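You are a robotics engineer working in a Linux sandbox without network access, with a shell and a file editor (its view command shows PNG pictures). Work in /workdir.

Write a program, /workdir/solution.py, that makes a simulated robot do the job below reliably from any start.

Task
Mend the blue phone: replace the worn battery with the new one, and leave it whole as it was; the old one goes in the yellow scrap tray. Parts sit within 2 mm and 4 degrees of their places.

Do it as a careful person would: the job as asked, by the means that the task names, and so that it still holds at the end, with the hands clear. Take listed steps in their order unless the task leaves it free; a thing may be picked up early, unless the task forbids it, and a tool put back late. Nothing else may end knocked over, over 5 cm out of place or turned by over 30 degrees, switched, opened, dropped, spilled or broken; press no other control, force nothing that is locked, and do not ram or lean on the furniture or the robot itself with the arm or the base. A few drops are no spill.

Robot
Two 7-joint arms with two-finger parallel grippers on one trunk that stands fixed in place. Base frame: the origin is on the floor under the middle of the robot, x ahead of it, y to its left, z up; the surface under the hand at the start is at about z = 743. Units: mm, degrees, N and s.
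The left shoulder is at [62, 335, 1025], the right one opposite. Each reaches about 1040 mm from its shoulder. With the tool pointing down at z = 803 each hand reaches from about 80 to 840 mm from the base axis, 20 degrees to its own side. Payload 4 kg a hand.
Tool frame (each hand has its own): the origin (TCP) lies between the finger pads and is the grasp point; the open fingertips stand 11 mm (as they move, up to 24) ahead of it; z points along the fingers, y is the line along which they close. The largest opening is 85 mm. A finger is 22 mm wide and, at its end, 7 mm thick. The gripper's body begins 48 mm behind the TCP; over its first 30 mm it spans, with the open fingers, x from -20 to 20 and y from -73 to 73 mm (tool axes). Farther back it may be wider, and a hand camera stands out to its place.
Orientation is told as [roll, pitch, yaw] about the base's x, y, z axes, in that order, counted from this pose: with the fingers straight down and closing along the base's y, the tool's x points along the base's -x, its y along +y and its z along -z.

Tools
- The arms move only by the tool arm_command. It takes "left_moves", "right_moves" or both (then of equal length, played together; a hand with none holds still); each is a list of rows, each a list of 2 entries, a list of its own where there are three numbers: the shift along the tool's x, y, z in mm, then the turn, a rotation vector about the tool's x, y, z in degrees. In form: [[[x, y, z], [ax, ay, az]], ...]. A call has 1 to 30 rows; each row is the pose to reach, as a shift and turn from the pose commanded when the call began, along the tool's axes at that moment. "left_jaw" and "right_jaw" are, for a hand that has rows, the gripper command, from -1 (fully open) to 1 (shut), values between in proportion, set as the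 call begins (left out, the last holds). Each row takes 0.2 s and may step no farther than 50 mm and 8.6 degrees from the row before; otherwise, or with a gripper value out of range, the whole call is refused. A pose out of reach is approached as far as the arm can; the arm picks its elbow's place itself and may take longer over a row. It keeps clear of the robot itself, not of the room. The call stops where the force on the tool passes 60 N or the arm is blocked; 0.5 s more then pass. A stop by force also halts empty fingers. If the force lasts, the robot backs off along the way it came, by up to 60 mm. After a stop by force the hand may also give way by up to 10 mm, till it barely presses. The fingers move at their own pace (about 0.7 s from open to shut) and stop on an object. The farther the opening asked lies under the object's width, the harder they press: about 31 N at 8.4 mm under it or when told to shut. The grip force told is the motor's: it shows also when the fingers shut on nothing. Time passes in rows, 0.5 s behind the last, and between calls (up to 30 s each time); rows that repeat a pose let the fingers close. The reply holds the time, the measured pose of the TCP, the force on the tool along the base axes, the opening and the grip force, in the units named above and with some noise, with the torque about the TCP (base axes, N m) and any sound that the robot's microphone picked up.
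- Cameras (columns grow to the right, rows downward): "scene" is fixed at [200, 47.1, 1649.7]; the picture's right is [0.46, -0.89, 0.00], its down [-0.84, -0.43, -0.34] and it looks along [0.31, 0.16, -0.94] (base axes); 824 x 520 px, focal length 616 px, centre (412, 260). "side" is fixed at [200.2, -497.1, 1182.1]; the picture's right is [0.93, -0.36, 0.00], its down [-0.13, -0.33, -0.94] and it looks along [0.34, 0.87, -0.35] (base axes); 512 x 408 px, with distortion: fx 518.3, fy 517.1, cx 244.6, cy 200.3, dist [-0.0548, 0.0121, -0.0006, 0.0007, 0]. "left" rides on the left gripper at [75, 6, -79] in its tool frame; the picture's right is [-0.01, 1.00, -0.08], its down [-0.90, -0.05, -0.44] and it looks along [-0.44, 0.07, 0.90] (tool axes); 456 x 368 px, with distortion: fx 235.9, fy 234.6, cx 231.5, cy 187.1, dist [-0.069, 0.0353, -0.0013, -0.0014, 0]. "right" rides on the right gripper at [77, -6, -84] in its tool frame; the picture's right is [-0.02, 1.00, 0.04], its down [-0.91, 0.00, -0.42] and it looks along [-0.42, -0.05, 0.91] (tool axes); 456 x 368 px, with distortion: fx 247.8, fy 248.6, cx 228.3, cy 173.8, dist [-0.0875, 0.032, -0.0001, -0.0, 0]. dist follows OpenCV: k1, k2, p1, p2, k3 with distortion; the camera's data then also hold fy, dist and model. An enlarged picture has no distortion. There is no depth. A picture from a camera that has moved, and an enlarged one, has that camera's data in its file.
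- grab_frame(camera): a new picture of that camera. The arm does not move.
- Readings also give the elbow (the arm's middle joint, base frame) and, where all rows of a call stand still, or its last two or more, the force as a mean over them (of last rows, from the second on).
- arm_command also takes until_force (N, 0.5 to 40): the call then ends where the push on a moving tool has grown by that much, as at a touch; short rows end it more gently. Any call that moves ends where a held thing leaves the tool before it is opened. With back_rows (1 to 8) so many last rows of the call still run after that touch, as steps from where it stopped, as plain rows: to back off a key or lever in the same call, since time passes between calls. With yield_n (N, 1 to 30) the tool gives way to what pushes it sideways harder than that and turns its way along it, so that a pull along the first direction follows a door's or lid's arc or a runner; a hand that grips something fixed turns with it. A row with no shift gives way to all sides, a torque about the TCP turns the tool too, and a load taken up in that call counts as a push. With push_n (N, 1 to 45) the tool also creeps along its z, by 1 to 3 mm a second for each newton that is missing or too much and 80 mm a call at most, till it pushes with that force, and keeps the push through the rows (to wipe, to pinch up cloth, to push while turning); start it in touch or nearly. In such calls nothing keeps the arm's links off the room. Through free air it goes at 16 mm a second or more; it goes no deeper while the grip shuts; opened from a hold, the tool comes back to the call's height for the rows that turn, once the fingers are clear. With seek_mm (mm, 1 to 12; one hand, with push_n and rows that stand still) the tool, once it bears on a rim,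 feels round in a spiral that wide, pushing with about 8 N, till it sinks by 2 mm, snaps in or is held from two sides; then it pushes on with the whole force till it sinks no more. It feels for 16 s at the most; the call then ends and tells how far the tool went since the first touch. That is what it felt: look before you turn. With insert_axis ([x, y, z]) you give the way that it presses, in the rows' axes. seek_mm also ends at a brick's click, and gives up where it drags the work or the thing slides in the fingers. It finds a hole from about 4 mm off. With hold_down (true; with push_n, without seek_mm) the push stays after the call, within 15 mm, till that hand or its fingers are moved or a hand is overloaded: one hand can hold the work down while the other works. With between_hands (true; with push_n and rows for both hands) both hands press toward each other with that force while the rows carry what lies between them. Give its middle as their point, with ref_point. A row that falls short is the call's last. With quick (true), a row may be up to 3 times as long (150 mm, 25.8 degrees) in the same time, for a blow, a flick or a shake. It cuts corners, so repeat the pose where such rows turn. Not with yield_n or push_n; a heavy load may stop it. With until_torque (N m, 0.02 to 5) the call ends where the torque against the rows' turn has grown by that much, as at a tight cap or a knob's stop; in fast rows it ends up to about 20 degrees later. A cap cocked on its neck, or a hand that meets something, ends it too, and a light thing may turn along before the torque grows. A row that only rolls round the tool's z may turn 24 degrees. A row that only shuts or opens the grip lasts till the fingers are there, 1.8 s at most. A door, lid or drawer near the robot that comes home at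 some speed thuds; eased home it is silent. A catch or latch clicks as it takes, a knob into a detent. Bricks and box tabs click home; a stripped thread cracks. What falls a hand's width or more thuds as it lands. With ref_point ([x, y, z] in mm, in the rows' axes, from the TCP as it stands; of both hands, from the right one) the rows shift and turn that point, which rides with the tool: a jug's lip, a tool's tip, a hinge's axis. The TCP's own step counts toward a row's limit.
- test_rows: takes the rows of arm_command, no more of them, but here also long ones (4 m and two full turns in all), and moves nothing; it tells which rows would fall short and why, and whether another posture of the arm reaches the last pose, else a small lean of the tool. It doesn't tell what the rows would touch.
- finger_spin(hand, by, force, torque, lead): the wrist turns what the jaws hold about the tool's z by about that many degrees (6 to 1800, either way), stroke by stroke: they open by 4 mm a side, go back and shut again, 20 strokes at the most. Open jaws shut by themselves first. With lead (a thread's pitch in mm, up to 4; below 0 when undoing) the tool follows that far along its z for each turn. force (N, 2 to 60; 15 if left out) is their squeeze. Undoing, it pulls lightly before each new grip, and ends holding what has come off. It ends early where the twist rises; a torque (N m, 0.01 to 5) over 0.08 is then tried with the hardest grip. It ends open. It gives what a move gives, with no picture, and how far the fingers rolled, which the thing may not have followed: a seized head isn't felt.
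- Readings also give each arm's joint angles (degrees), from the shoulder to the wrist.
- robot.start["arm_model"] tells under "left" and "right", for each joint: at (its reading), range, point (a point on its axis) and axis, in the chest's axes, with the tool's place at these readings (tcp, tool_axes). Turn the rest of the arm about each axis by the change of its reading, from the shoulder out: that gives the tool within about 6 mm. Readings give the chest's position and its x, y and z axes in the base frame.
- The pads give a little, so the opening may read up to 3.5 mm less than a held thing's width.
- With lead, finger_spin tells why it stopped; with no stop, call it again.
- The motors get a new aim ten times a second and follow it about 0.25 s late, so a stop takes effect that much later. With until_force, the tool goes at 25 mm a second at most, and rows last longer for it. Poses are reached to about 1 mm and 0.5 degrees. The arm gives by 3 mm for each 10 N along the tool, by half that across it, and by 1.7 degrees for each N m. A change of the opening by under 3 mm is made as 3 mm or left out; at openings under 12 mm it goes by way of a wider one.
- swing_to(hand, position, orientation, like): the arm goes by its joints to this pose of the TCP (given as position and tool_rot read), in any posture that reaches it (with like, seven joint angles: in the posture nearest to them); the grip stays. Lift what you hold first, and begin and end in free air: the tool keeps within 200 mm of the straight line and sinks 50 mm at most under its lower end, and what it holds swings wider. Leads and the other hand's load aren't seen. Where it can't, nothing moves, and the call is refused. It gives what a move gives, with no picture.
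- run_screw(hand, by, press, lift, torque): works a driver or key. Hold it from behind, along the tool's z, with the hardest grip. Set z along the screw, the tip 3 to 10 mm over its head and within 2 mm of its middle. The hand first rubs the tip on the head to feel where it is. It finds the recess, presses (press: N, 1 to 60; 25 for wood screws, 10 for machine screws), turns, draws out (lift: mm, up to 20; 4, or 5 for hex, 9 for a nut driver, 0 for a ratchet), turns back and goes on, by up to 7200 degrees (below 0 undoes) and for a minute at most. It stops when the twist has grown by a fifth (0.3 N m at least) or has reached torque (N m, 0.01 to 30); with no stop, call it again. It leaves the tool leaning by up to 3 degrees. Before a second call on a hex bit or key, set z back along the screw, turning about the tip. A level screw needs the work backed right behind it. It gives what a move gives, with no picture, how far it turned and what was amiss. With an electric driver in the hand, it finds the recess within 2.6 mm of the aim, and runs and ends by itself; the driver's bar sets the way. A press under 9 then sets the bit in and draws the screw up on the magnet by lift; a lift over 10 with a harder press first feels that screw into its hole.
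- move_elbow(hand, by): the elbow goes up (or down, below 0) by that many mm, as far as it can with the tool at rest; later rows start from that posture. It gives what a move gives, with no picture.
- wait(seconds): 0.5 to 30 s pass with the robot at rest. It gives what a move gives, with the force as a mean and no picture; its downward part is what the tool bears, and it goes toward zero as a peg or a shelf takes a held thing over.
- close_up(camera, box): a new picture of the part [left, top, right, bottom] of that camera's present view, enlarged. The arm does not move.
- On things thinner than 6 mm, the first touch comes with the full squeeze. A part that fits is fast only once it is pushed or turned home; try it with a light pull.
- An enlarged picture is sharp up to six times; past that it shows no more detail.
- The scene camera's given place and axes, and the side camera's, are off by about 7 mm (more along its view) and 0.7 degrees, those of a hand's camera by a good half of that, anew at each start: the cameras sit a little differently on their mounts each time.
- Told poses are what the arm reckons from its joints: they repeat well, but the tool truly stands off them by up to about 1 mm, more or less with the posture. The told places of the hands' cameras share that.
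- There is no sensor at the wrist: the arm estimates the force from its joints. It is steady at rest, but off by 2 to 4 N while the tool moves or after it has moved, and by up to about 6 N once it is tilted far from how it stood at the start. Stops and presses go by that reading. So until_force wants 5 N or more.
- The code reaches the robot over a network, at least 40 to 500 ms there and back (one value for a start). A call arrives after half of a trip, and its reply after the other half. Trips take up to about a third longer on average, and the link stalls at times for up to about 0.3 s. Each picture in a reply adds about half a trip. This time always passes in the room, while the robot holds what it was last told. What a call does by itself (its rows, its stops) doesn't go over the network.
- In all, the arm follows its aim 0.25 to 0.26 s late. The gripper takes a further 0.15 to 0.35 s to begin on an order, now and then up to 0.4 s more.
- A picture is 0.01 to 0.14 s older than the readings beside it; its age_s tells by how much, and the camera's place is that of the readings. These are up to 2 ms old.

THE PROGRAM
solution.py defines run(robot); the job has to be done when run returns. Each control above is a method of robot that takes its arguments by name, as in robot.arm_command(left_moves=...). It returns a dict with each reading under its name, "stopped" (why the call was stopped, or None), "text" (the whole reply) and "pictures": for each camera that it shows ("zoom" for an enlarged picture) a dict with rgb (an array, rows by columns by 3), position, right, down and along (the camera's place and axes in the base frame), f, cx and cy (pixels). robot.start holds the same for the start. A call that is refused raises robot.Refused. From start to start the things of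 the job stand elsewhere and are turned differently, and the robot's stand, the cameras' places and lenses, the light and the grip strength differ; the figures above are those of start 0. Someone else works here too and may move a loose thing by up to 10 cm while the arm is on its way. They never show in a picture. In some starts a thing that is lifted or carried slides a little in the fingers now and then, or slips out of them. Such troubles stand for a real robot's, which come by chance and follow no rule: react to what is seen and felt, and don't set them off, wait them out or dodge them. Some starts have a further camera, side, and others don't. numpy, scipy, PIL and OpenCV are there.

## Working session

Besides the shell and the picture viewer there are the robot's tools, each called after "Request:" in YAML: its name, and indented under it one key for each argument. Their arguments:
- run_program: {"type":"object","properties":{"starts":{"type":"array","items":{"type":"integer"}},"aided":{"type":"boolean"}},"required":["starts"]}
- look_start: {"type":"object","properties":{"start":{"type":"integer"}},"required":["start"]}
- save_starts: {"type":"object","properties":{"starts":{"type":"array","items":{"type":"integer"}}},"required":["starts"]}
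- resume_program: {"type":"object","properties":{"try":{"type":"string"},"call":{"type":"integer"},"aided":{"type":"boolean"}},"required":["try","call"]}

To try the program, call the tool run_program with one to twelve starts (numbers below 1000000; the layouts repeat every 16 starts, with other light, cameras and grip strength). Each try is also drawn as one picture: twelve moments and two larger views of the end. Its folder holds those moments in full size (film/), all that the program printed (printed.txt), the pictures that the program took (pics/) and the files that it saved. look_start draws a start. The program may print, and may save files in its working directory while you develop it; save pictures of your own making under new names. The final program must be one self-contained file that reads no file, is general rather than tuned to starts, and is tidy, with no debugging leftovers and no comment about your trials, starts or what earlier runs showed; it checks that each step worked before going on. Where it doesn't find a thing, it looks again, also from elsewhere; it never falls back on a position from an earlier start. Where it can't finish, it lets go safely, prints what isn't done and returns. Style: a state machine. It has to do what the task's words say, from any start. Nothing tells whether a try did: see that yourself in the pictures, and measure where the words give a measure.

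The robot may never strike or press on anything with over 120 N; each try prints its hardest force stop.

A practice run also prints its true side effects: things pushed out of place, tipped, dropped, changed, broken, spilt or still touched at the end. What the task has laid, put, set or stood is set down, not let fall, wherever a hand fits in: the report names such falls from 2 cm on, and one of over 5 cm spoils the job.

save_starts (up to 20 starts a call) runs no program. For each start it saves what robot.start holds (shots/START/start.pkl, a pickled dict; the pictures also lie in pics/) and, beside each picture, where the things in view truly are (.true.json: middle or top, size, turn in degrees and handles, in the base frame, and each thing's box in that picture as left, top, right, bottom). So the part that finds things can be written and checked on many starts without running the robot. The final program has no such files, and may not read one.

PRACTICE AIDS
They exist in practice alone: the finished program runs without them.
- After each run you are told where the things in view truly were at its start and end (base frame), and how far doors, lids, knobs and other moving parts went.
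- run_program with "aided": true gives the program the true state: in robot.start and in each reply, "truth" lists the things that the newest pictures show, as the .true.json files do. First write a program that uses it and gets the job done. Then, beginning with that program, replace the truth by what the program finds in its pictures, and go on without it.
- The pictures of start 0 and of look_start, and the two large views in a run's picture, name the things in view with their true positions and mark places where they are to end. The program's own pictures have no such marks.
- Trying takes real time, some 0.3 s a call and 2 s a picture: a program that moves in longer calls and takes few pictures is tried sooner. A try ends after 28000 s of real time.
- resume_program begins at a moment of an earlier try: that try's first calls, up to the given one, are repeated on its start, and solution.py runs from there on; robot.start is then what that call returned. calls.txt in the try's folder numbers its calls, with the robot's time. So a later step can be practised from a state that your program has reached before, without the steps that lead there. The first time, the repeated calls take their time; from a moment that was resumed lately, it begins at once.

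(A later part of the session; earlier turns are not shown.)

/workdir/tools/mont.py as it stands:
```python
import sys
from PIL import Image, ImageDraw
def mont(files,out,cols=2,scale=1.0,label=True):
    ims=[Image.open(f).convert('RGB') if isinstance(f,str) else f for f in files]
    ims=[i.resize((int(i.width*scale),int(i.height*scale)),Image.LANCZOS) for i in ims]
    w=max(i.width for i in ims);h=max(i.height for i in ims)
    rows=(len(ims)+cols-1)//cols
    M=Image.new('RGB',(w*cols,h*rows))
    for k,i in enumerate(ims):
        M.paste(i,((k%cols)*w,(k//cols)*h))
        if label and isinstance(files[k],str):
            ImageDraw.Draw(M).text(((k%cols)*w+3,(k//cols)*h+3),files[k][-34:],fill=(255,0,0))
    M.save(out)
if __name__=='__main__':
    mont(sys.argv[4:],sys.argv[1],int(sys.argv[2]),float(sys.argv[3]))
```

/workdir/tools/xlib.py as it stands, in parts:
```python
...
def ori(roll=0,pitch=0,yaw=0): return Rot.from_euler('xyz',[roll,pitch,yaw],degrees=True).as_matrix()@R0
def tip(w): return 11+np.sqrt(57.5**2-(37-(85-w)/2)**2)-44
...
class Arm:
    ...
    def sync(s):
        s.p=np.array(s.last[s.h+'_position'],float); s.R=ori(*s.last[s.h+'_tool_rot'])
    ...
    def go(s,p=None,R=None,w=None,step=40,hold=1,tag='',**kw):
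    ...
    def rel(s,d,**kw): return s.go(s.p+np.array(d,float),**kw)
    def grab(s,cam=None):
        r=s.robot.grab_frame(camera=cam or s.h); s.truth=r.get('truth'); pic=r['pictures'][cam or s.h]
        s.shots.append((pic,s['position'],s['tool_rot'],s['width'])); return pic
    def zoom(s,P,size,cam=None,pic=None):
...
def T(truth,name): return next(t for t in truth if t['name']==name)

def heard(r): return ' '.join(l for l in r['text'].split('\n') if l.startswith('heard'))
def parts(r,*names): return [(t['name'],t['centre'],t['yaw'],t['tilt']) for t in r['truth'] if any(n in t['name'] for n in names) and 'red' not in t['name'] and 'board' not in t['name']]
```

Request:
run_program:
  starts: [0,1,5]
  aided: true

```text
start 0: the program ran to its end; ended at 8 s after 4 calls; force stops 0; side effects: bs cover is still touched; picture: runs/008_start0/film.png
truly, at the start (base frame, mm): new battery middle [437.0, 132.0, 758.0], turned 69.0 degrees; phone chassis middle [539.0, 270.0, 772.0], turned -80.0 degrees; blue back cover middle [539.0, 270.0, 775.0], turned -80.0 degrees; scrap top [616.0, 161.0, 747.0], turned -86.0 degrees; blue parts board middle [556.0, 450.0, 746.0], turned -113.0 degrees; small battery board middle [427.0, 98.0, 750.0], turned -116.0 degrees; blue cleaning caddy middle [546.0, -221.0, 765.0], turned -76.0 degrees; white keymat middle [452.0, 712.0, 759.0], turned -56.0 degrees; yellow scrap tray middle [616.0, 161.0, 756.0], turned -86.0 degrees; clear screen lens middle [506.0, 748.0, 757.0], turned -56.0 degrees; silver arrow pad middle [407.0, 771.0, 759.0], turned -56.0 degrees
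truly, at the end (base frame, mm): new battery middle [437.0, 132.0, 758.0], turned 69.0 degrees; phone chassis middle [539.0, 271.0, 820.0], turned -79.0 degrees; blue back cover middle [539.0, 271.0, 823.0], turned -79.0 degrees; scrap top [616.0, 161.0, 747.0], turned -86.0 degrees; yellow scrap tray middle [616.0, 161.0, 756.0], turned -86.0 degrees; blue parts board middle [556.0, 450.0, 746.0], turned -113.0 degrees; small battery board middle [427.0, 98.0, 750.0], turned -116.0 degrees; leaflet middle [792.0, 199.0, 866.0], turned -82.0 degrees; blue cleaning caddy middle [546.0, -221.0, 765.0], turned -76.0 degrees
grip t 6.9 p [538.4 269.2 793.3] cmd [539.   270.   793.25] rot [-0.4  0.1  9.9] F [ 1.1 -2.8  0.9] T [-0.04  0.24 -0.04] w 59.5 g 31.0  
tug t 7.9 p [538.4 270.1 841.2] cmd [538.4 269.2 841.3] rot [ 0.1  0.1 10.1] F [ 0.1 -0.1 -1.2] T [ 0.1   0.01 -0.1 ] w 59.5 g 30.4  ['heard: pop']
[('phone chassis', [539.0, 271.0, 820.0], -79.0, 1), ('blue back cover', [539.0, 271.0, 823.0], -79.0, 1)]

start 1: the program ran to its end; ended at 8 s after 4 calls; force stops 0; side effects: bs cover is still touched; picture: runs/008_start1/film.png
truly, at the start (base frame, mm): new battery middle [435.0, 90.0, 762.0], turned -83.0 degrees; phone chassis middle [595.0, 164.0, 774.0], turned -88.0 degrees; blue back cover middle [595.0, 164.0, 778.0], turned -88.0 degrees; scrap top [637.0, 5.0, 750.0], turned -98.0 degrees; blue parts board middle [562.0, 360.0, 750.0], turned -89.0 degrees; small battery board middle [426.0, 56.0, 753.0], turned -99.0 degrees; yellow scrap tray middle [637.0, 5.0, 759.0], turned -98.0 degrees; blue cleaning caddy middle [553.0, -323.0, 767.0], turned -88.0 degrees; white keymat middle [501.0, 590.0, 763.0], turned -73.0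 degrees; leaflet middle [830.0, 180.0, 884.0], turned -92.0 degrees; clear screen lens middle [565.0, 609.0, 761.0], turned -73.0 degrees
truly, at the end (base frame, mm): new battery middle [435.0, 90.0, 762.0], turned -83.0 degrees; phone chassis middle [594.0, 164.0, 822.0], turned -88.0 degrees; blue back cover middle [594.0, 164.0, 826.0], turned -88.0 degrees; scrap top [637.0, 5.0, 750.0], turned -98.0 degrees; yellow scrap tray middle [637.0, 5.0, 759.0], turned -98.0 degrees; blue parts board middle [562.0, 360.0, 750.0], turned -89.0 degrees; small battery board middle [426.0, 56.0, 753.0], turned -99.0 degrees; leaflet middle [830.0, 180.0, 884.0], turned -92.0 degrees; blue cleaning caddy middle [553.0, -323.0, 767.0], turned -88.0 degrees; white keymat middle [501.0, 590.0, 763.0], turned -73.0 degrees
grip t 6.7 p [595.3 164.2 795.7] cmd [595.  164.  795.7] rot [0.1 0.  2.1] F [0.6 0.1 1.2] T [-0.14  0.03  0.02] w 56.8 g 63.5  
tug t 7.7 p [594.8 164.1 843.4] cmd [595.3 164.2 843.7] rot [0.1 0.  2.1] F [1.6 1.5 0.7] T [-0.22  0.28  0.  ] w 56.8 g 63.9  ['heard: pop']
[('phone chassis', [594.0, 164.0, 822.0], -88.0, 0), ('blue back cover', [594.0, 164.0, 826.0], -88.0, 0)]

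start 5: the program ran to its end; ended at 8 s after 4 calls; force stops 0; side effects: bs cover is still touched; picture: runs/008_start5/film.png
truly, at the start (base frame, mm): new battery middle [617.0, 18.0, 749.0], turned -94.0 degrees; phone chassis middle [558.0, 120.0, 762.0], turned -91.0 degrees; blue back cover middle [558.0, 120.0, 766.0], turned -91.0 degrees; scrap top [463.0, -33.0, 737.0], turned -82.0 degrees; blue parts board middle [488.0, 311.0, 736.0], turned -112.0 degrees; yellow scrap tray middle [463.0, -33.0, 745.0], turned -82.0 degrees; small display middle [541.0, 546.0, 748.0], turned -121.0 degrees; small battery board middle [612.0, -12.0, 740.0], turned -103.0 degrees; blue cleaning caddy middle [516.0, -371.0, 752.0], turned -78.0 degrees; clear screen lens middle [487.0, 579.0, 748.0], turned -121.0 degrees; white keymat middle [432.0, 612.0, 749.0], turned -121.0 degrees; red front cover middle [551.0, 631.0, 744.0], turned -121.0 degrees; leaflet middle [815.0, 104.0, 860.0], turned -96.0 degrees; wide parts board middle [526.0, 644.0, 739.0], turned -121.0 degrees; silver arrow pad middle [469.0, 680.0, 749.0], turned -121.0 degrees; green main board middle [589.0, 694.0, 747.0], turned -121.0 degrees
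truly, at the end (base frame, mm): new battery middle [617.0, 18.0, 749.0], turned -94.0 degrees; phone chassis middle [558.0, 120.0, 810.0], turned -91.0 degrees; blue back cover middle [558.0, 120.0, 813.0], turned -91.0 degrees; scrap top [463.0, -33.0, 737.0], turned -82.0 degrees; small battery board middle [612.0, -12.0, 740.0], turned -103.0 degrees; yellow scrap tray middle [463.0, -33.0, 745.0], turned -82.0 degrees; blue parts board middle [488.0, 311.0, 736.0], turned -112.0 degrees; leaflet middle [815.0, 104.0, 860.0], turned -96.0 degrees; blue cleaning caddy middle [516.0, -371.0, 752.0], turned -78.0 degrees; small display middle [541.0, 546.0, 748.0], turned -121.0 degrees
grip t 7.0 p [557.4 119.7 783.4] cmd [558.   120.   783.02] rot [-0.1  0.  -0.9] F [ 1.  -3.2  4.2] T [ 0.08  0.05 -0.08] w 59.6 g 43.9  
tug t 8.0 p [557.6 120.2 830.8] cmd [557.4 119.7 831.4] rot [ 0.1  0.1 -0.9] F [-0.8 -2.2 -2.2] T [ 0.35 -0.15 -0.08] w 59.6 g 43.5  ['heard: pop']
[('phone chassis', [558.0, 120.0, 810.0], -91.0, 0), ('blue back cover', [558.0, 120.0, 813.0], -91.0, 0)]
```

```bash
cd /workdir; 
cat > x.py <<'EOF'
def run(robot):
    L=Arm(robot,'left')
    c=T(robot.start['truth'],'blue back cover'); P=np.array(c['centre']); yaw=c['yaw']+90
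    top=c['foot_top_z'][1]
    R=ori(yaw=yaw)
    L.go([P[0],P[1],830],R,w=c['size'][0]+9,hold=4)
    L.go([P[0],P[1],top-6+tip(c['size'][0])],R,step=10)
    L.go(w=45,hold=5); L.sync(); p0=L.p.copy(); R=L.R.copy(); z0=T(robot.start['truth'],'phone chassis')['centre'][2]
    R2=Rot.from_euler('z',5,degrees=True).as_matrix()@R
    for k in range(14):
        r=L.go(p0+[0,0,1.5*k],R2,hold=2)
        print(1.5*k,L['position']-p0,L['tool_rot'],L['ft_force'],L['wrist_torque'][2],L['width'],heard(r),T(r['truth'],'phone chassis')['centre'][2]-z0)
        if L['position'][2]-p0[2]>9: break
    r=L.go(p0+[0,0,30],R)
    print(parts(r,'chassis','cover','frame'))
EOF
cat tools/xlib.py x.py > solution.py
```

```text
(no output)
```

Request:
run_program:
  starts: [0,5]
  aided: true

```text
start 0: the program ran to its end; ended at 17 s after 12 calls; force stops 0; side effects: bs cover is still touched; picture: runs/009_start0/film.png
truly, at the start (base frame, mm): new battery middle [437.0, 132.0, 758.0], turned 69.0 degrees; phone chassis middle [539.0, 270.0, 772.0], turned -80.0 degrees; blue back cover middle [539.0, 270.0, 775.0], turned -80.0 degrees; scrap top [616.0, 161.0, 747.0], turned -86.0 degrees; blue parts board middle [556.0, 450.0, 746.0], turned -113.0 degrees; small battery board middle [427.0, 98.0, 750.0], turned -116.0 degrees; blue cleaning caddy middle [546.0, -221.0, 765.0], turned -76.0 degrees; white keymat middle [452.0, 712.0, 759.0], turned -56.0 degrees; yellow scrap tray middle [616.0, 161.0, 756.0], turned -86.0 degrees; clear screen lens middle [506.0, 748.0, 757.0], turned -56.0 degrees; silver arrow pad middle [407.0, 771.0, 759.0], turned -56.0 degrees
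truly, at the end (base frame, mm): new battery middle [437.0, 132.0, 758.0], turned 69.0 degrees; phone chassis middle [539.0, 271.0, 802.0], turned -82.0 degrees; blue back cover middle [539.0, 271.0, 805.0], turned -82.0 degrees; scrap top [616.0, 161.0, 747.0], turned -86.0 degrees; yellow scrap tray middle [616.0, 161.0, 756.0], turned -86.0 degrees; blue parts board middle [556.0, 450.0, 746.0], turned -113.0 degrees; small battery board middle [427.0, 98.0, 750.0], turned -116.0 degrees; leaflet middle [792.0, 199.0, 866.0], turned -82.0 degrees; blue cleaning caddy middle [546.0, -221.0, 765.0], turned -76.0 degrees
0.0 [ 0.2 -0.1  0. ] [-0.1  0.  12.2] [-1.  -2.7  0.7] -1.5 59.8  0.0
1.5 [ 0.2 -0.1  0. ] [-0.2  0.  12.2] [ 1.6 -2.6 -2.5] -1.52 59.8  0.0
3.0 [0.2 0.  0.4] [-0.3  0.1 12.8] [ 1.7 -3.6 -5.1] -1.28 59.8 heard: pop 0.0
4.5 [0.2 0.  0.4] [-0.3  0.1 12.8] [ 4.1 -3.1 -8.4] -1.31 59.8  0.0
6.0 [-0.4  0.9  4.9] [-0.1  0.  15. ] [ 0.  -0.8 -1.6] -0.15 59.8  5.0
7.5 [-0.4  0.8  7.1] [-0.1  0.  15. ] [ 0.6 -0.7 -1.7] -0.18 59.8  7.0
9.0 [0.1 1.1 8.8] [-0.1  0.  15. ] [ 0.5 -1.1 -1.7] -0.2 59.8  9.0
10.5 [-0.2  1.1 10.5] [-0.1  0.  15. ] [ 0.8 -1.1 -2.4] -0.12 59.8  11.0
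[('phone chassis', [539.0, 271.0, 802.0], -82.0, 1), ('blue back cover', [539.0, 271.0, 805.0], -82.0, 1)]

start 5: the program ran to its end; ended at 20 s after 14 calls; force stops 0; side effects: bs cover is still touched; picture: runs/009_start5/film.png
truly, at the start (base frame, mm): new battery middle [617.0, 18.0, 749.0], turned -94.0 degrees; phone chassis middle [558.0, 120.0, 762.0], turned -91.0 degrees; blue back cover middle [558.0, 120.0, 766.0], turned -91.0 degrees; scrap top [463.0, -33.0, 737.0], turned -82.0 degrees; blue parts board middle [488.0, 311.0, 736.0], turned -112.0 degrees; yellow scrap tray middle [463.0, -33.0, 745.0], turned -82.0 degrees; small display middle [541.0, 546.0, 748.0], turned -121.0 degrees; small battery board middle [612.0, -12.0, 740.0], turned -103.0 degrees; blue cleaning caddy middle [516.0, -371.0, 752.0], turned -78.0 degrees; clear screen lens middle [487.0, 579.0, 748.0], turned -121.0 degrees; white keymat middle [432.0, 612.0, 749.0], turned -121.0 degrees; red front cover middle [551.0, 631.0, 744.0], turned -121.0 degrees; leaflet middle [815.0, 104.0, 860.0], turned -96.0 degrees; wide parts board middle [526.0, 644.0, 739.0], turned -121.0 degrees; silver arrow pad middle [469.0, 680.0, 749.0], turned -121.0 degrees; green main board middle [589.0, 694.0, 747.0], turned -121.0 degrees
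truly, at the end (base frame, mm): new battery middle [617.0, 18.0, 749.0], turned -94.0 degrees; phone chassis middle [558.0, 121.0, 793.0], turned -91.0 degrees; blue back cover middle [558.0, 121.0, 796.0], turned -91.0 degrees; scrap top [463.0, -33.0, 737.0], turned -82.0 degrees; small battery board middle [612.0, -12.0, 740.0], turned -103.0 degrees; yellow scrap tray middle [463.0, -33.0, 745.0], turned -82.0 degrees; blue parts board middle [488.0, 311.0, 736.0], turned -112.0 degrees; leaflet middle [815.0, 104.0, 860.0], turned -96.0 degrees; blue cleaning caddy middle [516.0, -371.0, 752.0], turned -78.0 degrees; small display middle [541.0, 546.0, 748.0], turned -121.0 degrees
0.0 [-0.1  0.   0. ] [-0.1  0.  -0.5] [1.3 0.2 2.3] -2.56 59.6  0.0
1.5 [-0.1  0.   0. ] [-0.1  0.  -0.4] [-1.1 -1.1 -0.3] -2.59 59.6  0.0
3.0 [0.  0.  0.2] [-0.1  0.1  0. ] [-1.2 -3.5 -7. ] -2.34 59.6 heard: pop 1.0
4.5 [0.  0.  0.2] [-0.1  0.1  0. ] [  1.2  -2.8 -10.9] -2.36 59.6  1.0
6.0 [0.  0.  0.3] [-0.1  0.1  0. ] [  2.2  -2.2 -13.1] -2.37 59.6  1.0
7.5 [0.  0.  0.3] [-0.1  0.1  0. ] [  3.3  -2.7 -16.5] -2.35 59.6  1.0
9.0 [0.  0.  0.3] [-0.1  0.1  0. ] [  3.9  -3.1 -18.3] -2.33 59.6  1.0
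10.5 [0.  0.  0.3] [-0.1  0.1  0. ] [  5.1  -3.6 -21.9] -2.34 59.6  1.0
12.0 [0.  0.  0.4] [-0.1  0.1  0. ] [  5.5  -4.  -23.8] -2.33 59.6  1.0
13.5 [ 0.1  0.  13.5] [-0.1  0.   4. ] [ 1.6 -1.3 -0.9] -0.06 60.0  14.0
[('phone chassis', [558.0, 121.0, 792.0], -91.0, 0), ('blue back cover', [558.0, 121.0, 796.0], -91.0, 0)]
```

```bash
cd /workdir; 
cat > x.py <<'EOF'
def run(robot):
    L=Arm(robot,'left')
    c=T(robot.start['truth'],'blue back cover'); P=np.array(c['centre']); yaw=c['yaw']+90
    top=c['foot_top_z'][1]
    R=ori(yaw=yaw)
    L.go([P[0],P[1],830],R,w=c['size'][0]+9,hold=4)
    L.go([P[0],P[1],top-5+tip(c['size'][0])],R,step=10)
    L.go(w=45,hold=5); L.sync(); p0=L.p.copy(); R=L.R.copy(); z0=T(robot.start['truth'],'phone chassis')['centre'][2]
    Z=Rot.from_euler('z',yaw,degrees=True).as_matrix()
    piv=np.array([p0[0],p0[1],top-5])
    def st(d,e):
        Q=Z@Rot.from_euler('xyz',e,degrees=True).as_matrix()@Z.T
        r=L.go(piv+Q@(p0-piv)+Z@np.array(d,float),Q@R,hold=2)
        print(d,e,L['position']-p0,L['tool_rot'],Z.T@L['ft_force'],Z.T@L['wrist_torque'],L['width'],heard(r),T(r['truth'],'phone chassis')['centre'][2]-z0,T(r['truth'],'blue back cover')['centre'][2]-P[2])
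        return L['position'][2]-p0[2]>4
    seq=[([0,0,0],[0,0,5]),([0,0,3],[0,0,5]),([0,0,5],[0,0,5])]
    for a in (1,2,3,4):
        seq+=[([0,0,5],[0,a,5]),([0,0,5],[0,-a,5]),([0,0,5],[a/2,0,5]),([0,0,5],[-a/2,0,5])]
    for d,e in seq:
        if st(d,e): break
    r=L.go(p0+[0,0,30],R)
    print(parts(r,'chassis','cover','frame'))
EOF
cat tools/xlib.py x.py > solution.py
```

```text
(no output)
```

Request:
run_program:
  starts: [5]
  aided: true

```text
start 5: the program ran to its end; ended at 18 s after 12 calls; force stops 0; side effects: bs cover is still touched; picture: runs/010_start5/film.png
truly, at the start (base frame, mm): new battery middle [617.0, 18.0, 749.0], turned -94.0 degrees; phone chassis middle [558.0, 120.0, 762.0], turned -91.0 degrees; blue back cover middle [558.0, 120.0, 766.0], turned -91.0 degrees; scrap top [463.0, -33.0, 737.0], turned -82.0 degrees; blue parts board middle [488.0, 311.0, 736.0], turned -112.0 degrees; yellow scrap tray middle [463.0, -33.0, 745.0], turned -82.0 degrees; small display middle [541.0, 546.0, 748.0], turned -121.0 degrees; small battery board middle [612.0, -12.0, 740.0], turned -103.0 degrees; blue cleaning caddy middle [516.0, -371.0, 752.0], turned -78.0 degrees; clear screen lens middle [487.0, 579.0, 748.0], turned -121.0 degrees; white keymat middle [432.0, 612.0, 749.0], turned -121.0 degrees; red front cover middle [551.0, 631.0, 744.0], turned -121.0 degrees; leaflet middle [815.0, 104.0, 860.0], turned -96.0 degrees; wide parts board middle [526.0, 644.0, 739.0], turned -121.0 degrees; silver arrow pad middle [469.0, 680.0, 749.0], turned -121.0 degrees; green main board middle [589.0, 694.0, 747.0], turned -121.0 degrees
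truly, at the end (base frame, mm): new battery middle [617.0, 18.0, 749.0], turned -94.0 degrees; phone chassis middle [558.0, 120.0, 793.0], turned -92.0 degrees; blue back cover middle [558.0, 120.0, 797.0], turned -92.0 degrees; scrap top [463.0, -33.0, 737.0], turned -82.0 degrees; small battery board middle [612.0, -12.0, 740.0], turned -103.0 degrees; yellow scrap tray middle [463.0, -33.0, 745.0], turned -82.0 degrees; blue parts board middle [488.0, 311.0, 736.0], turned -112.0 degrees; leaflet middle [815.0, 104.0, 860.0], turned -96.0 degrees; blue cleaning caddy middle [516.0, -371.0, 752.0], turned -78.0 degrees; small display middle [541.0, 546.0, 748.0], turned -121.0 degrees
[0, 0, 0] [0, 0, 5] [-0.1  0.   0. ] [ 0.   0.  -0.5] [0.29 0.71 2.5 ] [ 0.06 -0.24 -2.53] 59.6  0.0 0.0
[0, 0, 3] [0, 0, 5] [-0.1  0.   0. ] [-0.1  0.  -0.4] [ 2.   -0.27 -3.  ] [ 0.08 -0.28 -2.54] 59.6  0.0 0.0
[0, 0, 5] [0, 0, 5] [-0.2 -0.2  0.3] [-0.1  0.1  0. ] [ 3.49  0.36 -7.  ] [-0.03 -0.15 -2.25] 59.6 heard: pop 1.0 0.0
[0, 0, 5] [0, 1, 5] [-0.1 -0.3  0.3] [0.2 0.4 0.1] [ 2.51 -0.66 -6.8 ] [ 0.12 -0.64 -2.28] 60.0  1.0 0.0
[0, 0, 5] [0, -1, 5] [-0.3 -0.1  0.4] [-0.3 -0.2  0.2] [ 4.21 -0.43 -7.5 ] [-0.03  0.16 -2.27] 60.0  1.0 0.0
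[0, 0, 5] [0.5, 0, 5] [-0.2 -0.2  0.4] [0.  0.  0.2] [ 3.51 -0.34 -8.  ] [-0.06 -0.27 -2.3 ] 60.0  1.0 0.0
[0, 0, 5] [-0.5, 0, 5] [-0.3 -0.1  0.4] [-0.2 -0.1  0.2] [ 3.8  -0.23 -7.4 ] [ 0.11 -0.18 -2.33] 60.0  1.0 0.0
[0, 0, 5] [0, 2, 5] [0.4 0.2 5.2] [-0.2  2.3  4. ] [ 1.61 -0.77 -1.9 ] [ 0.12  0.12 -0.08] 60.0  6.0 5.0
[('phone chassis', [558.0, 120.0, 793.0], -92.0, 1), ('blue back cover', [558.0, 120.0, 797.0], -92.0, 1)]
```

```bash
cd /workdir; 
cat > x.py <<'EOF'
def run(robot):
    L=Arm(robot,'left')
    c=T(robot.start['truth'],'blue back cover'); P=np.array(c['centre']); yaw=c['yaw']+90
    B=T(robot.start['truth'],'blue parts board')
    top=c['foot_top_z'][1]
    R=ori(yaw=yaw); Z=Rot.from_euler('z',yaw,degrees=True).as_matrix()
    L.go([P[0],P[1],830],R,w=c['size'][0]+9,hold=4)
    zg=top-5+tip(c['size'][0])
    L.go([P[0],P[1],zg],R,step=10)
    L.go(w=45,hold=5)
    L.rel([0,0,50],step=5,tag='lift')
    b=np.array(B['centre'])
    L.go([b[0],b[1]+55,zg+50])
    L.go([b[0],b[1]+55,zg-c['foot_top_z'][0]+B['foot_top_z'][1]-5],step=10,until_force=5,tag='down')
    L.go(w=70,hold=3); L.rel([0,0,70],tag='up')
    L.go(P+Z@[0,0,45],R,w=85)
    pic=L.grab(); L.zoom(P,130,pic=pic)
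    print([t for t in L.truth if t['centre' if 'centre' in t else 'top'][1]>0])
    for d in ([-45,0,0],[0,0,0],[45,0,0]): L.zoom(P+Z@d,62,pic=pic)
    L.go(P+Z@[60,0,50],R,w=85)
    pic=L.grab(); L.zoom(P,135,pic=pic)
    L.go(P+Z@[30,70,30],R)
    pic=L.grab(); L.zoom(P,110,pic=pic)
    for d in ([-40,0,0],[0,15,0]): L.zoom(P+Z@d,45,pic=pic)
    L.go(P+Z@[0,0,45],R)
EOF
cat tools/xlib.py x.py > solution.py
```

```text
(no output)
```

Request:
run_program:
  starts: [10]
  aided: true

```text
start 10: the program ran to its end; ended at 30 s after 23 calls; force stops 0; side effects: none; picture: runs/011_start10/film.png
truly, at the start (base frame, mm): new battery middle [519.0, 7.0, 749.0], turned 69.0 degrees; phone chassis middle [689.0, 27.0, 763.0], turned -95.0 degrees; blue back cover middle [689.0, 27.0, 767.0], turned -95.0 degrees; scrap top [709.0, -118.0, 737.0], turned -84.0 degrees; small battery board middle [517.0, -26.0, 740.0], turned -90.0 degrees; blue parts board middle [672.0, 253.0, 737.0], turned -96.0 degrees; yellow scrap tray middle [709.0, -118.0, 746.0], turned -84.0 degrees; small display middle [658.0, 450.0, 748.0], turned -149.0 degrees; clear screen lens middle [625.0, 505.0, 748.0], turned -149.0 degrees
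truly, at the end (base frame, mm): new battery middle [519.0, 7.0, 749.0], turned 69.0 degrees; phone chassis middle [689.0, 27.0, 763.0], turned -95.0 degrees; black inner frame middle [689.0, 27.0, 766.0], turned -95.0 degrees; blue back cover middle [672.0, 307.0, 744.0], turned -95.0 degrees; scrap top [709.0, -118.0, 737.0], turned -84.0 degrees; yellow scrap tray middle [709.0, -118.0, 746.0], turned -84.0 degrees; small battery board middle [517.0, -26.0, 740.0], turned -90.0 degrees; blue parts board middle [672.0, 253.0, 737.0], turned -96.0 degrees; leaflet middle [935.0, 57.0, 873.0], turned -92.0 degrees; small display middle [658.0, 450.0, 748.0], turned -149.0 degrees
lift t 10.4 p [689.1  27.3 835.2] cmd [689.    27.   835.02] rot [ 0.2 -0.1 -5. ] F [ 1.7 -1.6  1.5] T [ 0.23  0.24 -0.2 ] w 60.4 g 28.0  ['heard: pop']
down t 16.7 p [671.9 307.3 763.2] cmd [672.   308.   758.02] rot [ 0.2  0.  -5. ] F [ 1.7 -1.   2. ] T [0.29 0.19 0.17] w 60.4 g 27.3 stopped in row 9 (left hand): the force on the tool changed by as much as was asked; the commanded pose now lies on the row's line, as far along as the tool got ["stopped in row 9 (left hand): the force on the tool changed by as much as was asked; the commanded pose now lies on the row's line, as far along as the tool got"]
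up t 19.8 p [671.7 307.1 833.8] cmd [671.9 307.3 833.2] rot [ 0.2 -0.1 -5. ] F [ 0.3 -3.5  2.1] T [ 0.49 -0.05  0.  ] w 70.8 g 0.0  
[{'name': 'new battery', 'centre': [519.0, 7.0, 749.0], 'size': [41.0, 64.0, 5.0], 'yaw': 69.0, 'tilt': 0, 'foot_top_z': [746.0, 751.0]}, {'name': 'phone chassis', 'centre': [689.0, 27.0, 763.0], 'size': [60.0, 127.0, 10.0], 'yaw': -95.0, 'tilt': 0, 'foot_top_z': [758.0, 768.0]}, {'name': 'black inner frame', 'centre': [689.0, 27.0, 766.0], 'size': [56.0, 123.0, 7.0], 'yaw': -95.0, 'tilt': 0, 'foot_top_z': [762.0, 769.0]}, {'name': 'blue back cover', 'centre': [672.0, 307.0, 744.0], 'size': [60.0, 127.0, 9.0], 'yaw': -95.0, 'tilt': 0, 'foot_top_z': [740.0, 749.0]}, {'name': 'blue parts board', 'centre': [672.0, 253.0, 737.0], 'size': [188.0, 160.0, 6.0], 'yaw': -96.0, 'tilt': 0, 'foot_top_z': [734.0, 740.0]}, {'name': 'leaflet', 'centre': [935.0, 57.0, 873.0], 'size': [441.0, 202.0, 279.0], 'yaw': -92.0, 'tilt': 0, 'foot_top_z': [734.0, 1012.0]}, {'name': 'small display', 'centre': [658.0, 450.0, 748.0], 'size': [41.0, 47.0, 3.0], 'yaw': -149.0, 'tilt': 0, 'foot_top_z': [747.0, 750.0]}]
```

```bash
cd /workdir; d=$(ls -d runs/*_start10 | tail -1); tail -1 $d/calls.txt; python3 tools/mont.py v/a.png 3 1.2 $d/pics/*zoom.png
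```

```text
23 29.8 s arm_command
```

View /workdir/v/a.png

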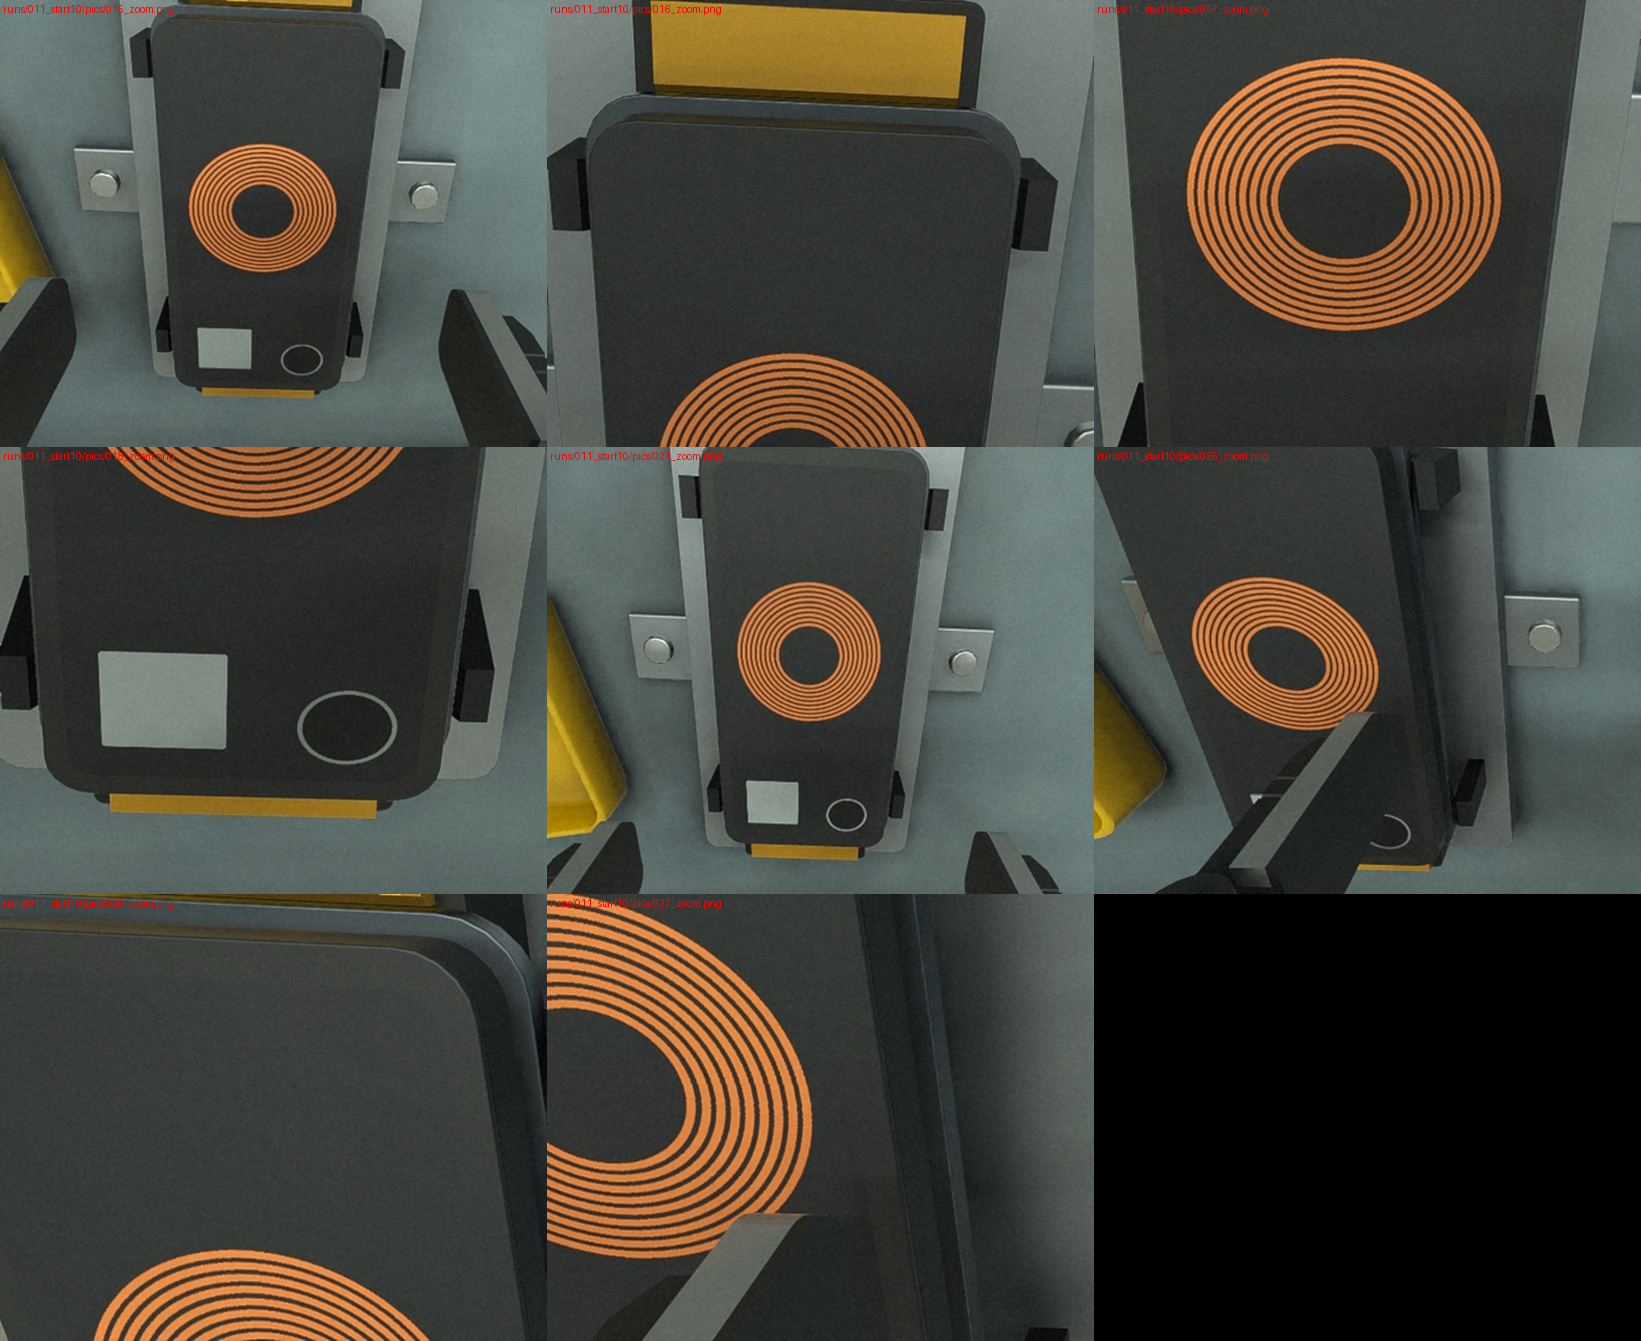

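```bash
cd /workdir; 
cat > x.py <<'EOF'
def run(robot):
    L=Arm(robot,'left'); L.grab()
    c=T(L.truth,'black inner frame'); P=np.array(c['centre']); yaw=c['yaw']+90
    B=T(L.truth,'blue parts board')
    top=c['foot_top_z'][1]
    R=ori(yaw=yaw); Z=Rot.from_euler('z',yaw,degrees=True).as_matrix()
    L.go([P[0],P[1],810],R,w=c['size'][0]+9,hold=4)
    zg=top-4.5+tip(c['size'][0])
    L.go([P[0],P[1],zg],R,step=10)
    L.go(w=40,hold=5,tag='grip')
    for k in range(10):
        r=L.rel([0,0,1.2],hold=2,tag='pull')
        if heard(r): break
    r=L.go([P[0],P[1],zg+50],step=10,tag='lift');print(parts(r,'chassis','cover','frame'))
    b=np.array(B['centre'])
    L.go([b[0],b[1]-25,zg+50])
    L.go([b[0],b[1]-25,zg-c['foot_top_z'][0]+B['foot_top_z'][1]-5],step=10,until_force=5,tag='down')
    L.go(w=64,hold=3); L.rel([0,0,70],tag='up')
    L.go(P+Z@[0,0,45],R,w=85)
    pic=L.grab(); L.zoom(P,130,pic=pic)
    print([t for t in L.truth if 15<t['centre' if 'centre' in t else 'top'][1]<50])
    for d in ([-45,0,0],[35,0,0]): L.zoom(P+Z@d,62,pic=pic)
    L.go(P+Z@[60,0,50],R,w=85)
    pic=L.grab(); L.zoom(P-Z@[10,0,0],135,pic=pic)
    for d in ([-35,0,0],[25,0,0]): L.zoom(P+Z@d,62,pic=pic)
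    L.go(P+Z@[60,70,30],R)
    pic=L.grab()
    for d in ([-42,8,0],[-8,8,0],[30,8,0]): L.zoom(P+Z@d,45,pic=pic)
    L.go(P+Z@[0,0,45],R)
EOF
cat tools/xlib.py x.py > solution.py
```

```text
(no output)
```

Request:
resume_program:
  try: "011_start10"
  call: 23
  aided: true

```text
start 10: the program ran to its end; ended at 67 s after 34 calls; force stops 0; side effects: none; picture: runs/012_start10/film.png
truly, at the start (base frame, mm): new battery middle [519.0, 7.0, 749.0], turned 69.0 degrees; phone chassis middle [689.0, 27.0, 763.0], turned -95.0 degrees; blue back cover middle [689.0, 27.0, 767.0], turned -95.0 degrees; scrap top [709.0, -118.0, 737.0], turned -84.0 degrees; small battery board middle [517.0, -26.0, 740.0], turned -90.0 degrees; blue parts board middle [672.0, 253.0, 737.0], turned -96.0 degrees; yellow scrap tray middle [709.0, -118.0, 746.0], turned -84.0 degrees; small display middle [658.0, 450.0, 748.0], turned -149.0 degrees; clear screen lens middle [625.0, 505.0, 748.0], turned -149.0 degrees
truly, at the end (base frame, mm): new battery middle [519.0, 7.0, 749.0], turned 69.0 degrees; phone chassis middle [672.0, 228.0, 744.0], turned -95.0 degrees; black inner frame middle [672.0, 228.0, 747.0], turned -95.0 degrees; blue back cover middle [672.0, 307.0, 744.0], turned -95.0 degrees; scrap top [709.0, -118.0, 737.0], turned -84.0 degrees; yellow scrap tray middle [709.0, -118.0, 746.0], turned -84.0 degrees; small battery board middle [517.0, -26.0, 740.0], turned -90.0 degrees; blue parts board middle [672.0, 253.0, 737.0], turned -96.0 degrees; leaflet middle [935.0, 57.0, 873.0], turned -92.0 degrees; small display middle [658.0, 450.0, 748.0], turned -149.0 degrees
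grip t 35.4 p [689.3  26.3 784.5] cmd [689.    27.   784.42] rot [-0.2  0.  -5.1] F [-0.4 -3.7  2.8] T [ 0.38 -0.06  0.11] w 56.0 g 28.0  
pull t 36.6 p [689.3  26.3 784.5] cmd [689.    27.   785.62] rot [-0.2  0.1 -5.1] F [ 0.  -4.5  1.1] T [ 0.37 -0.07  0.12] w 56.0 g 27.9  
pull t 37.9 p [689.3  26.3 784.6] cmd [689.    27.   786.82] rot [-0.2  0.1 -5.1] F [ 0.4 -4.9 -0.2] T [ 0.37 -0.1   0.12] w 56.0 g 27.8  
pull t 39.1 p [689.3  26.3 784.6] cmd [689.    27.   788.02] rot [-0.2  0.1 -5.1] F [ 1.  -5.2 -1.6] T [ 0.36 -0.11  0.12] w 56.0 g 27.7  
pull t 40.4 p [689.3  26.3 784.6] cmd [689.    27.   789.22] rot [-0.2  0.1 -5.1] F [ 1.5 -5.4 -3. ] T [ 0.36 -0.12  0.12] w 56.0 g 28.0  
pull t 41.6 p [689.3  26.3 784.6] cmd [689.    27.   790.42] rot [-0.2  0.1 -5.1] F [ 2.  -5.6 -4.1] T [ 0.33 -0.14  0.12] w 56.0 g 27.5  
pull t 42.9 p [689.3  26.3 784.6] cmd [689.    27.   791.62] rot [-0.2  0.1 -5.1] F [ 3.2 -6.2 -6.8] T [ 0.33 -0.17  0.12] w 56.0 g 27.8  
pull t 44.1 p [689.3  26.3 784.6] cmd [689.    27.   792.82] rot [-0.2  0.1 -5.1] F [ 3.7 -6.4 -8. ] T [ 0.32 -0.2   0.13] w 56.0 g 27.5  
pull t 45.4 p [689.3  26.3 784.6] cmd [689.    27.   794.02] rot [-0.2  0.1 -5.1] F [ 4.1 -6.7 -9.2] T [ 0.3  -0.21  0.12] w 56.0 g 27.3  
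pull t 46.7 p [689.8  27.4 794.4] cmd [689.    27.   795.22] rot [ 0.   0.1 -5. ] F [ 1.6 -1.5  1.1] T [ 0.35  0.2  -0.04] w 56.0 g 27.7  ['heard: pop']
lift t 48.4 p [689.5  27.  833.8] cmd [689.    27.   834.42] rot [ 0.   0.1 -5.1] F [ 0.  -1.5  1.1] T [ 0.33 -0.06  0.  ] w 56.0 g 27.6  
[('phone chassis', [690.0, 27.0, 813.0], -95.0, 0), ('black inner frame', [690.0, 27.0, 815.0], -95.0, 0), ('blue back cover', [672.0, 307.0, 744.0], -95.0, 0)]
down t 54.3 p [671.7 227.8 765.7] cmd [672.   228.   757.42] rot [-0.1  0.1 -5. ] F [-0.4 -1.2  3.2] T [ 0.21 -0.12  0.11] w 56.0 g 28.6 stopped in row 8 (left hand): the force on the tool changed by as much as was asked; the commanded pose now lies on the row's line, as far along as the tool got ["stopped in row 8 (left hand): the force on the tool changed by as much as was asked; the commanded pose now lies on the row's line, as far along as the tool got"]
up t 57.4 p [671.7 228.4 836. ] cmd [671.7 227.8 835.7] rot [-0.1  0.  -5. ] F [ 2.  -1.5  1.6] T [ 0.35  0.15 -0.01] w 64.0 g 0.1  
[]
```

```bash
cd /workdir; d=$(ls -d runs/*_start10* | tail -1); echo $d; tail -1 $d/calls.txt; python3 tools/mont.py v/a.png 3 1.2 $(ls $d/pics/*zoom.png | tail -9)
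```

```text
runs/012_start10
57 66.9 s arm_command
```

View /workdir/v/a.png

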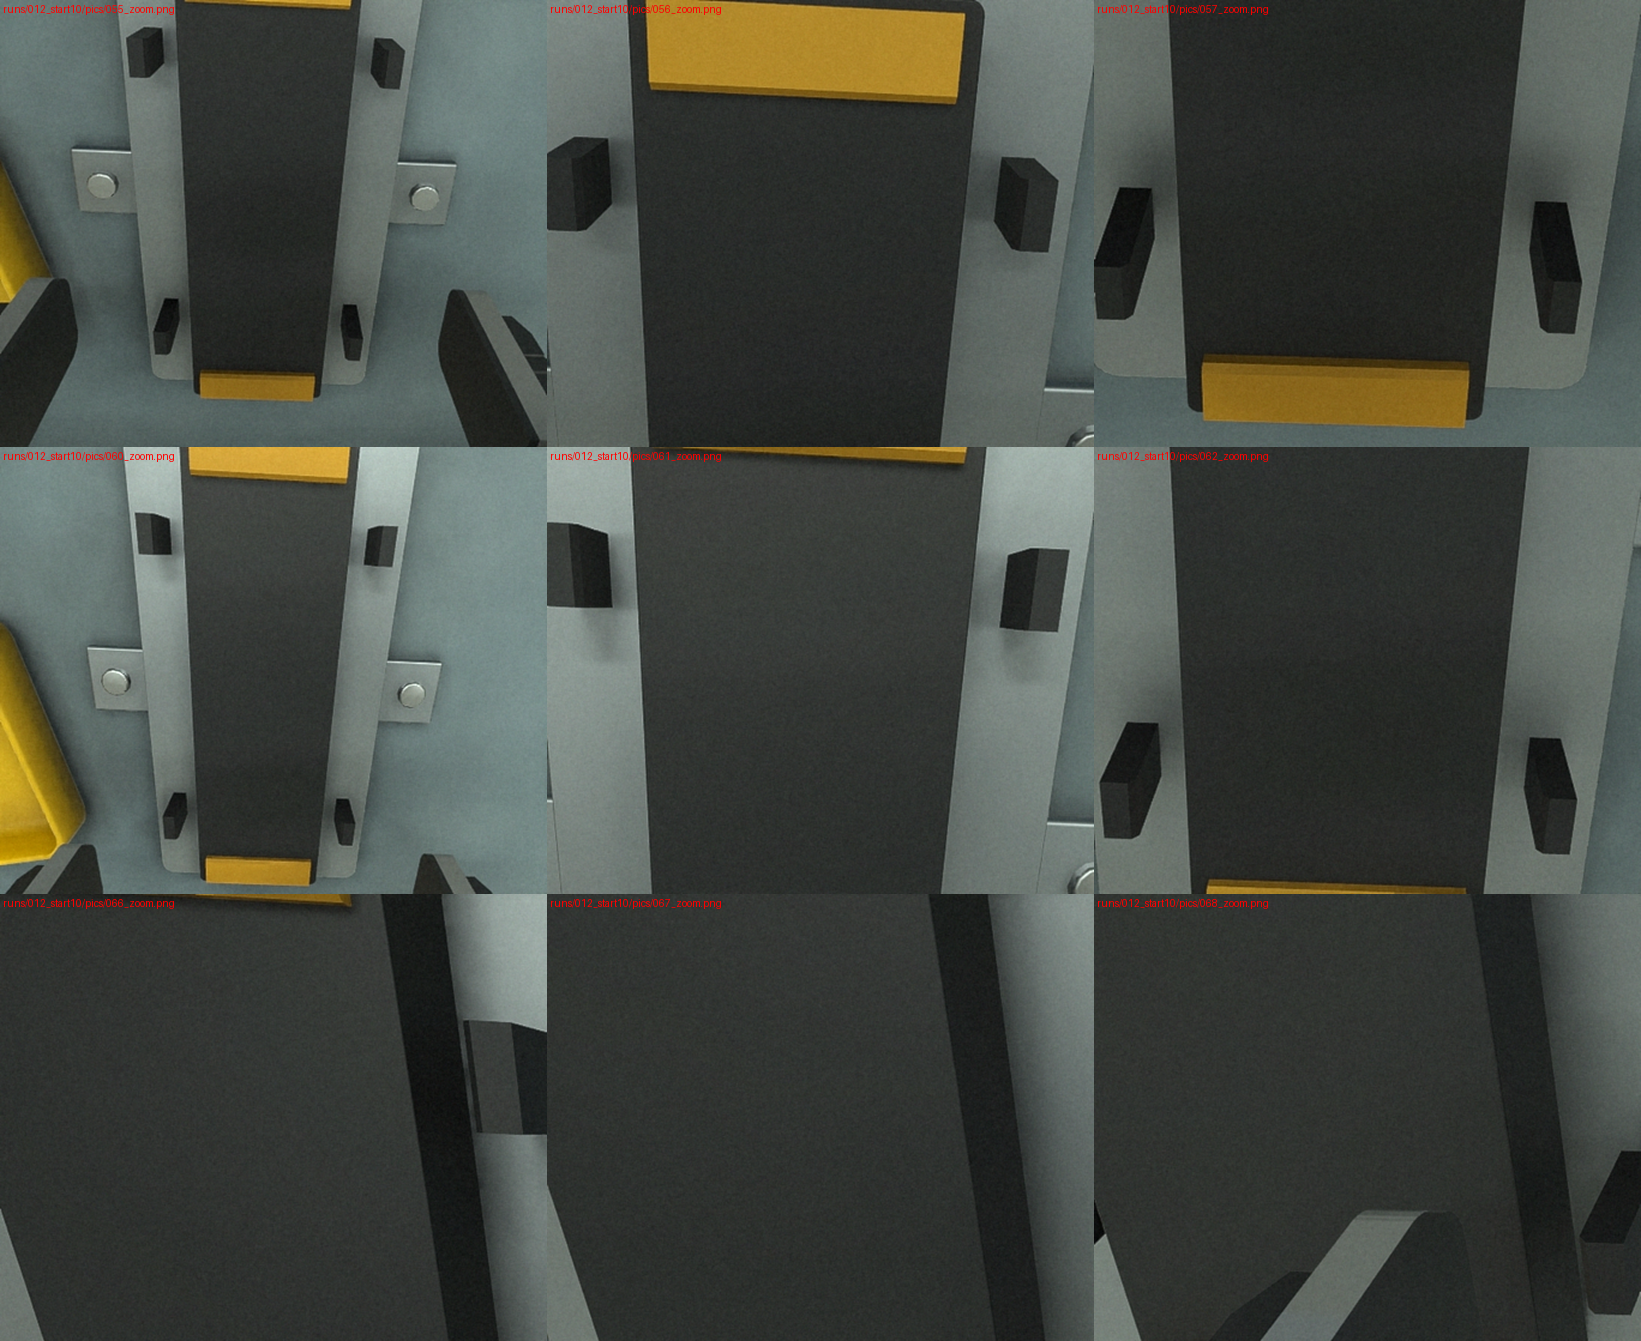

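```bash
cd /workdir; 
cat > x.py <<'EOF'
def run(robot):
    L=Arm(robot,'left')
    c=T(robot.start['truth'],'blue back cover'); P=np.array(c['centre']); yaw=c['yaw']+90
    ch=T(robot.start['truth'],'phone chassis'); z0=ch['centre'][2]
    top=c['foot_top_z'][1]; W=c['size'][0]
    Z=Rot.from_euler('z',yaw,degrees=True).as_matrix()
    piv=np.array([P[0],P[1],ch['foot_top_z'][0]+6.0])
    def pose(a,d=(0,0,0)):
        R=ori(a,0,yaw); return piv+Z@np.array(d,float)-R[:,2]*(tip(W)-4),R
    L.go(*pose(6,(0,0,50)),w=W+12,hold=4)
    L.go(*pose(6),step=10)
    L.go(w=40,hold=5); p0=L['position']
    for a in range(6,18):
        r=L.go(*pose(a),hold=2)
        print(a,L['position']-p0,L['tool_rot'],Z.T@L['ft_force'],Z.T@L['wrist_torque'],L['width'],L['finger_force'],heard(r),T(r['truth'],'phone chassis')['centre'][2]-z0,T(r['truth'],'blue back cover')['centre'][2]-P[2])
        if heard(r): break
    L.zoom(P,100,'side')
    print(parts(r,'chassis','cover','frame'))
EOF
cat tools/xlib.py x.py > solution.py
```

```text
(no output)
```

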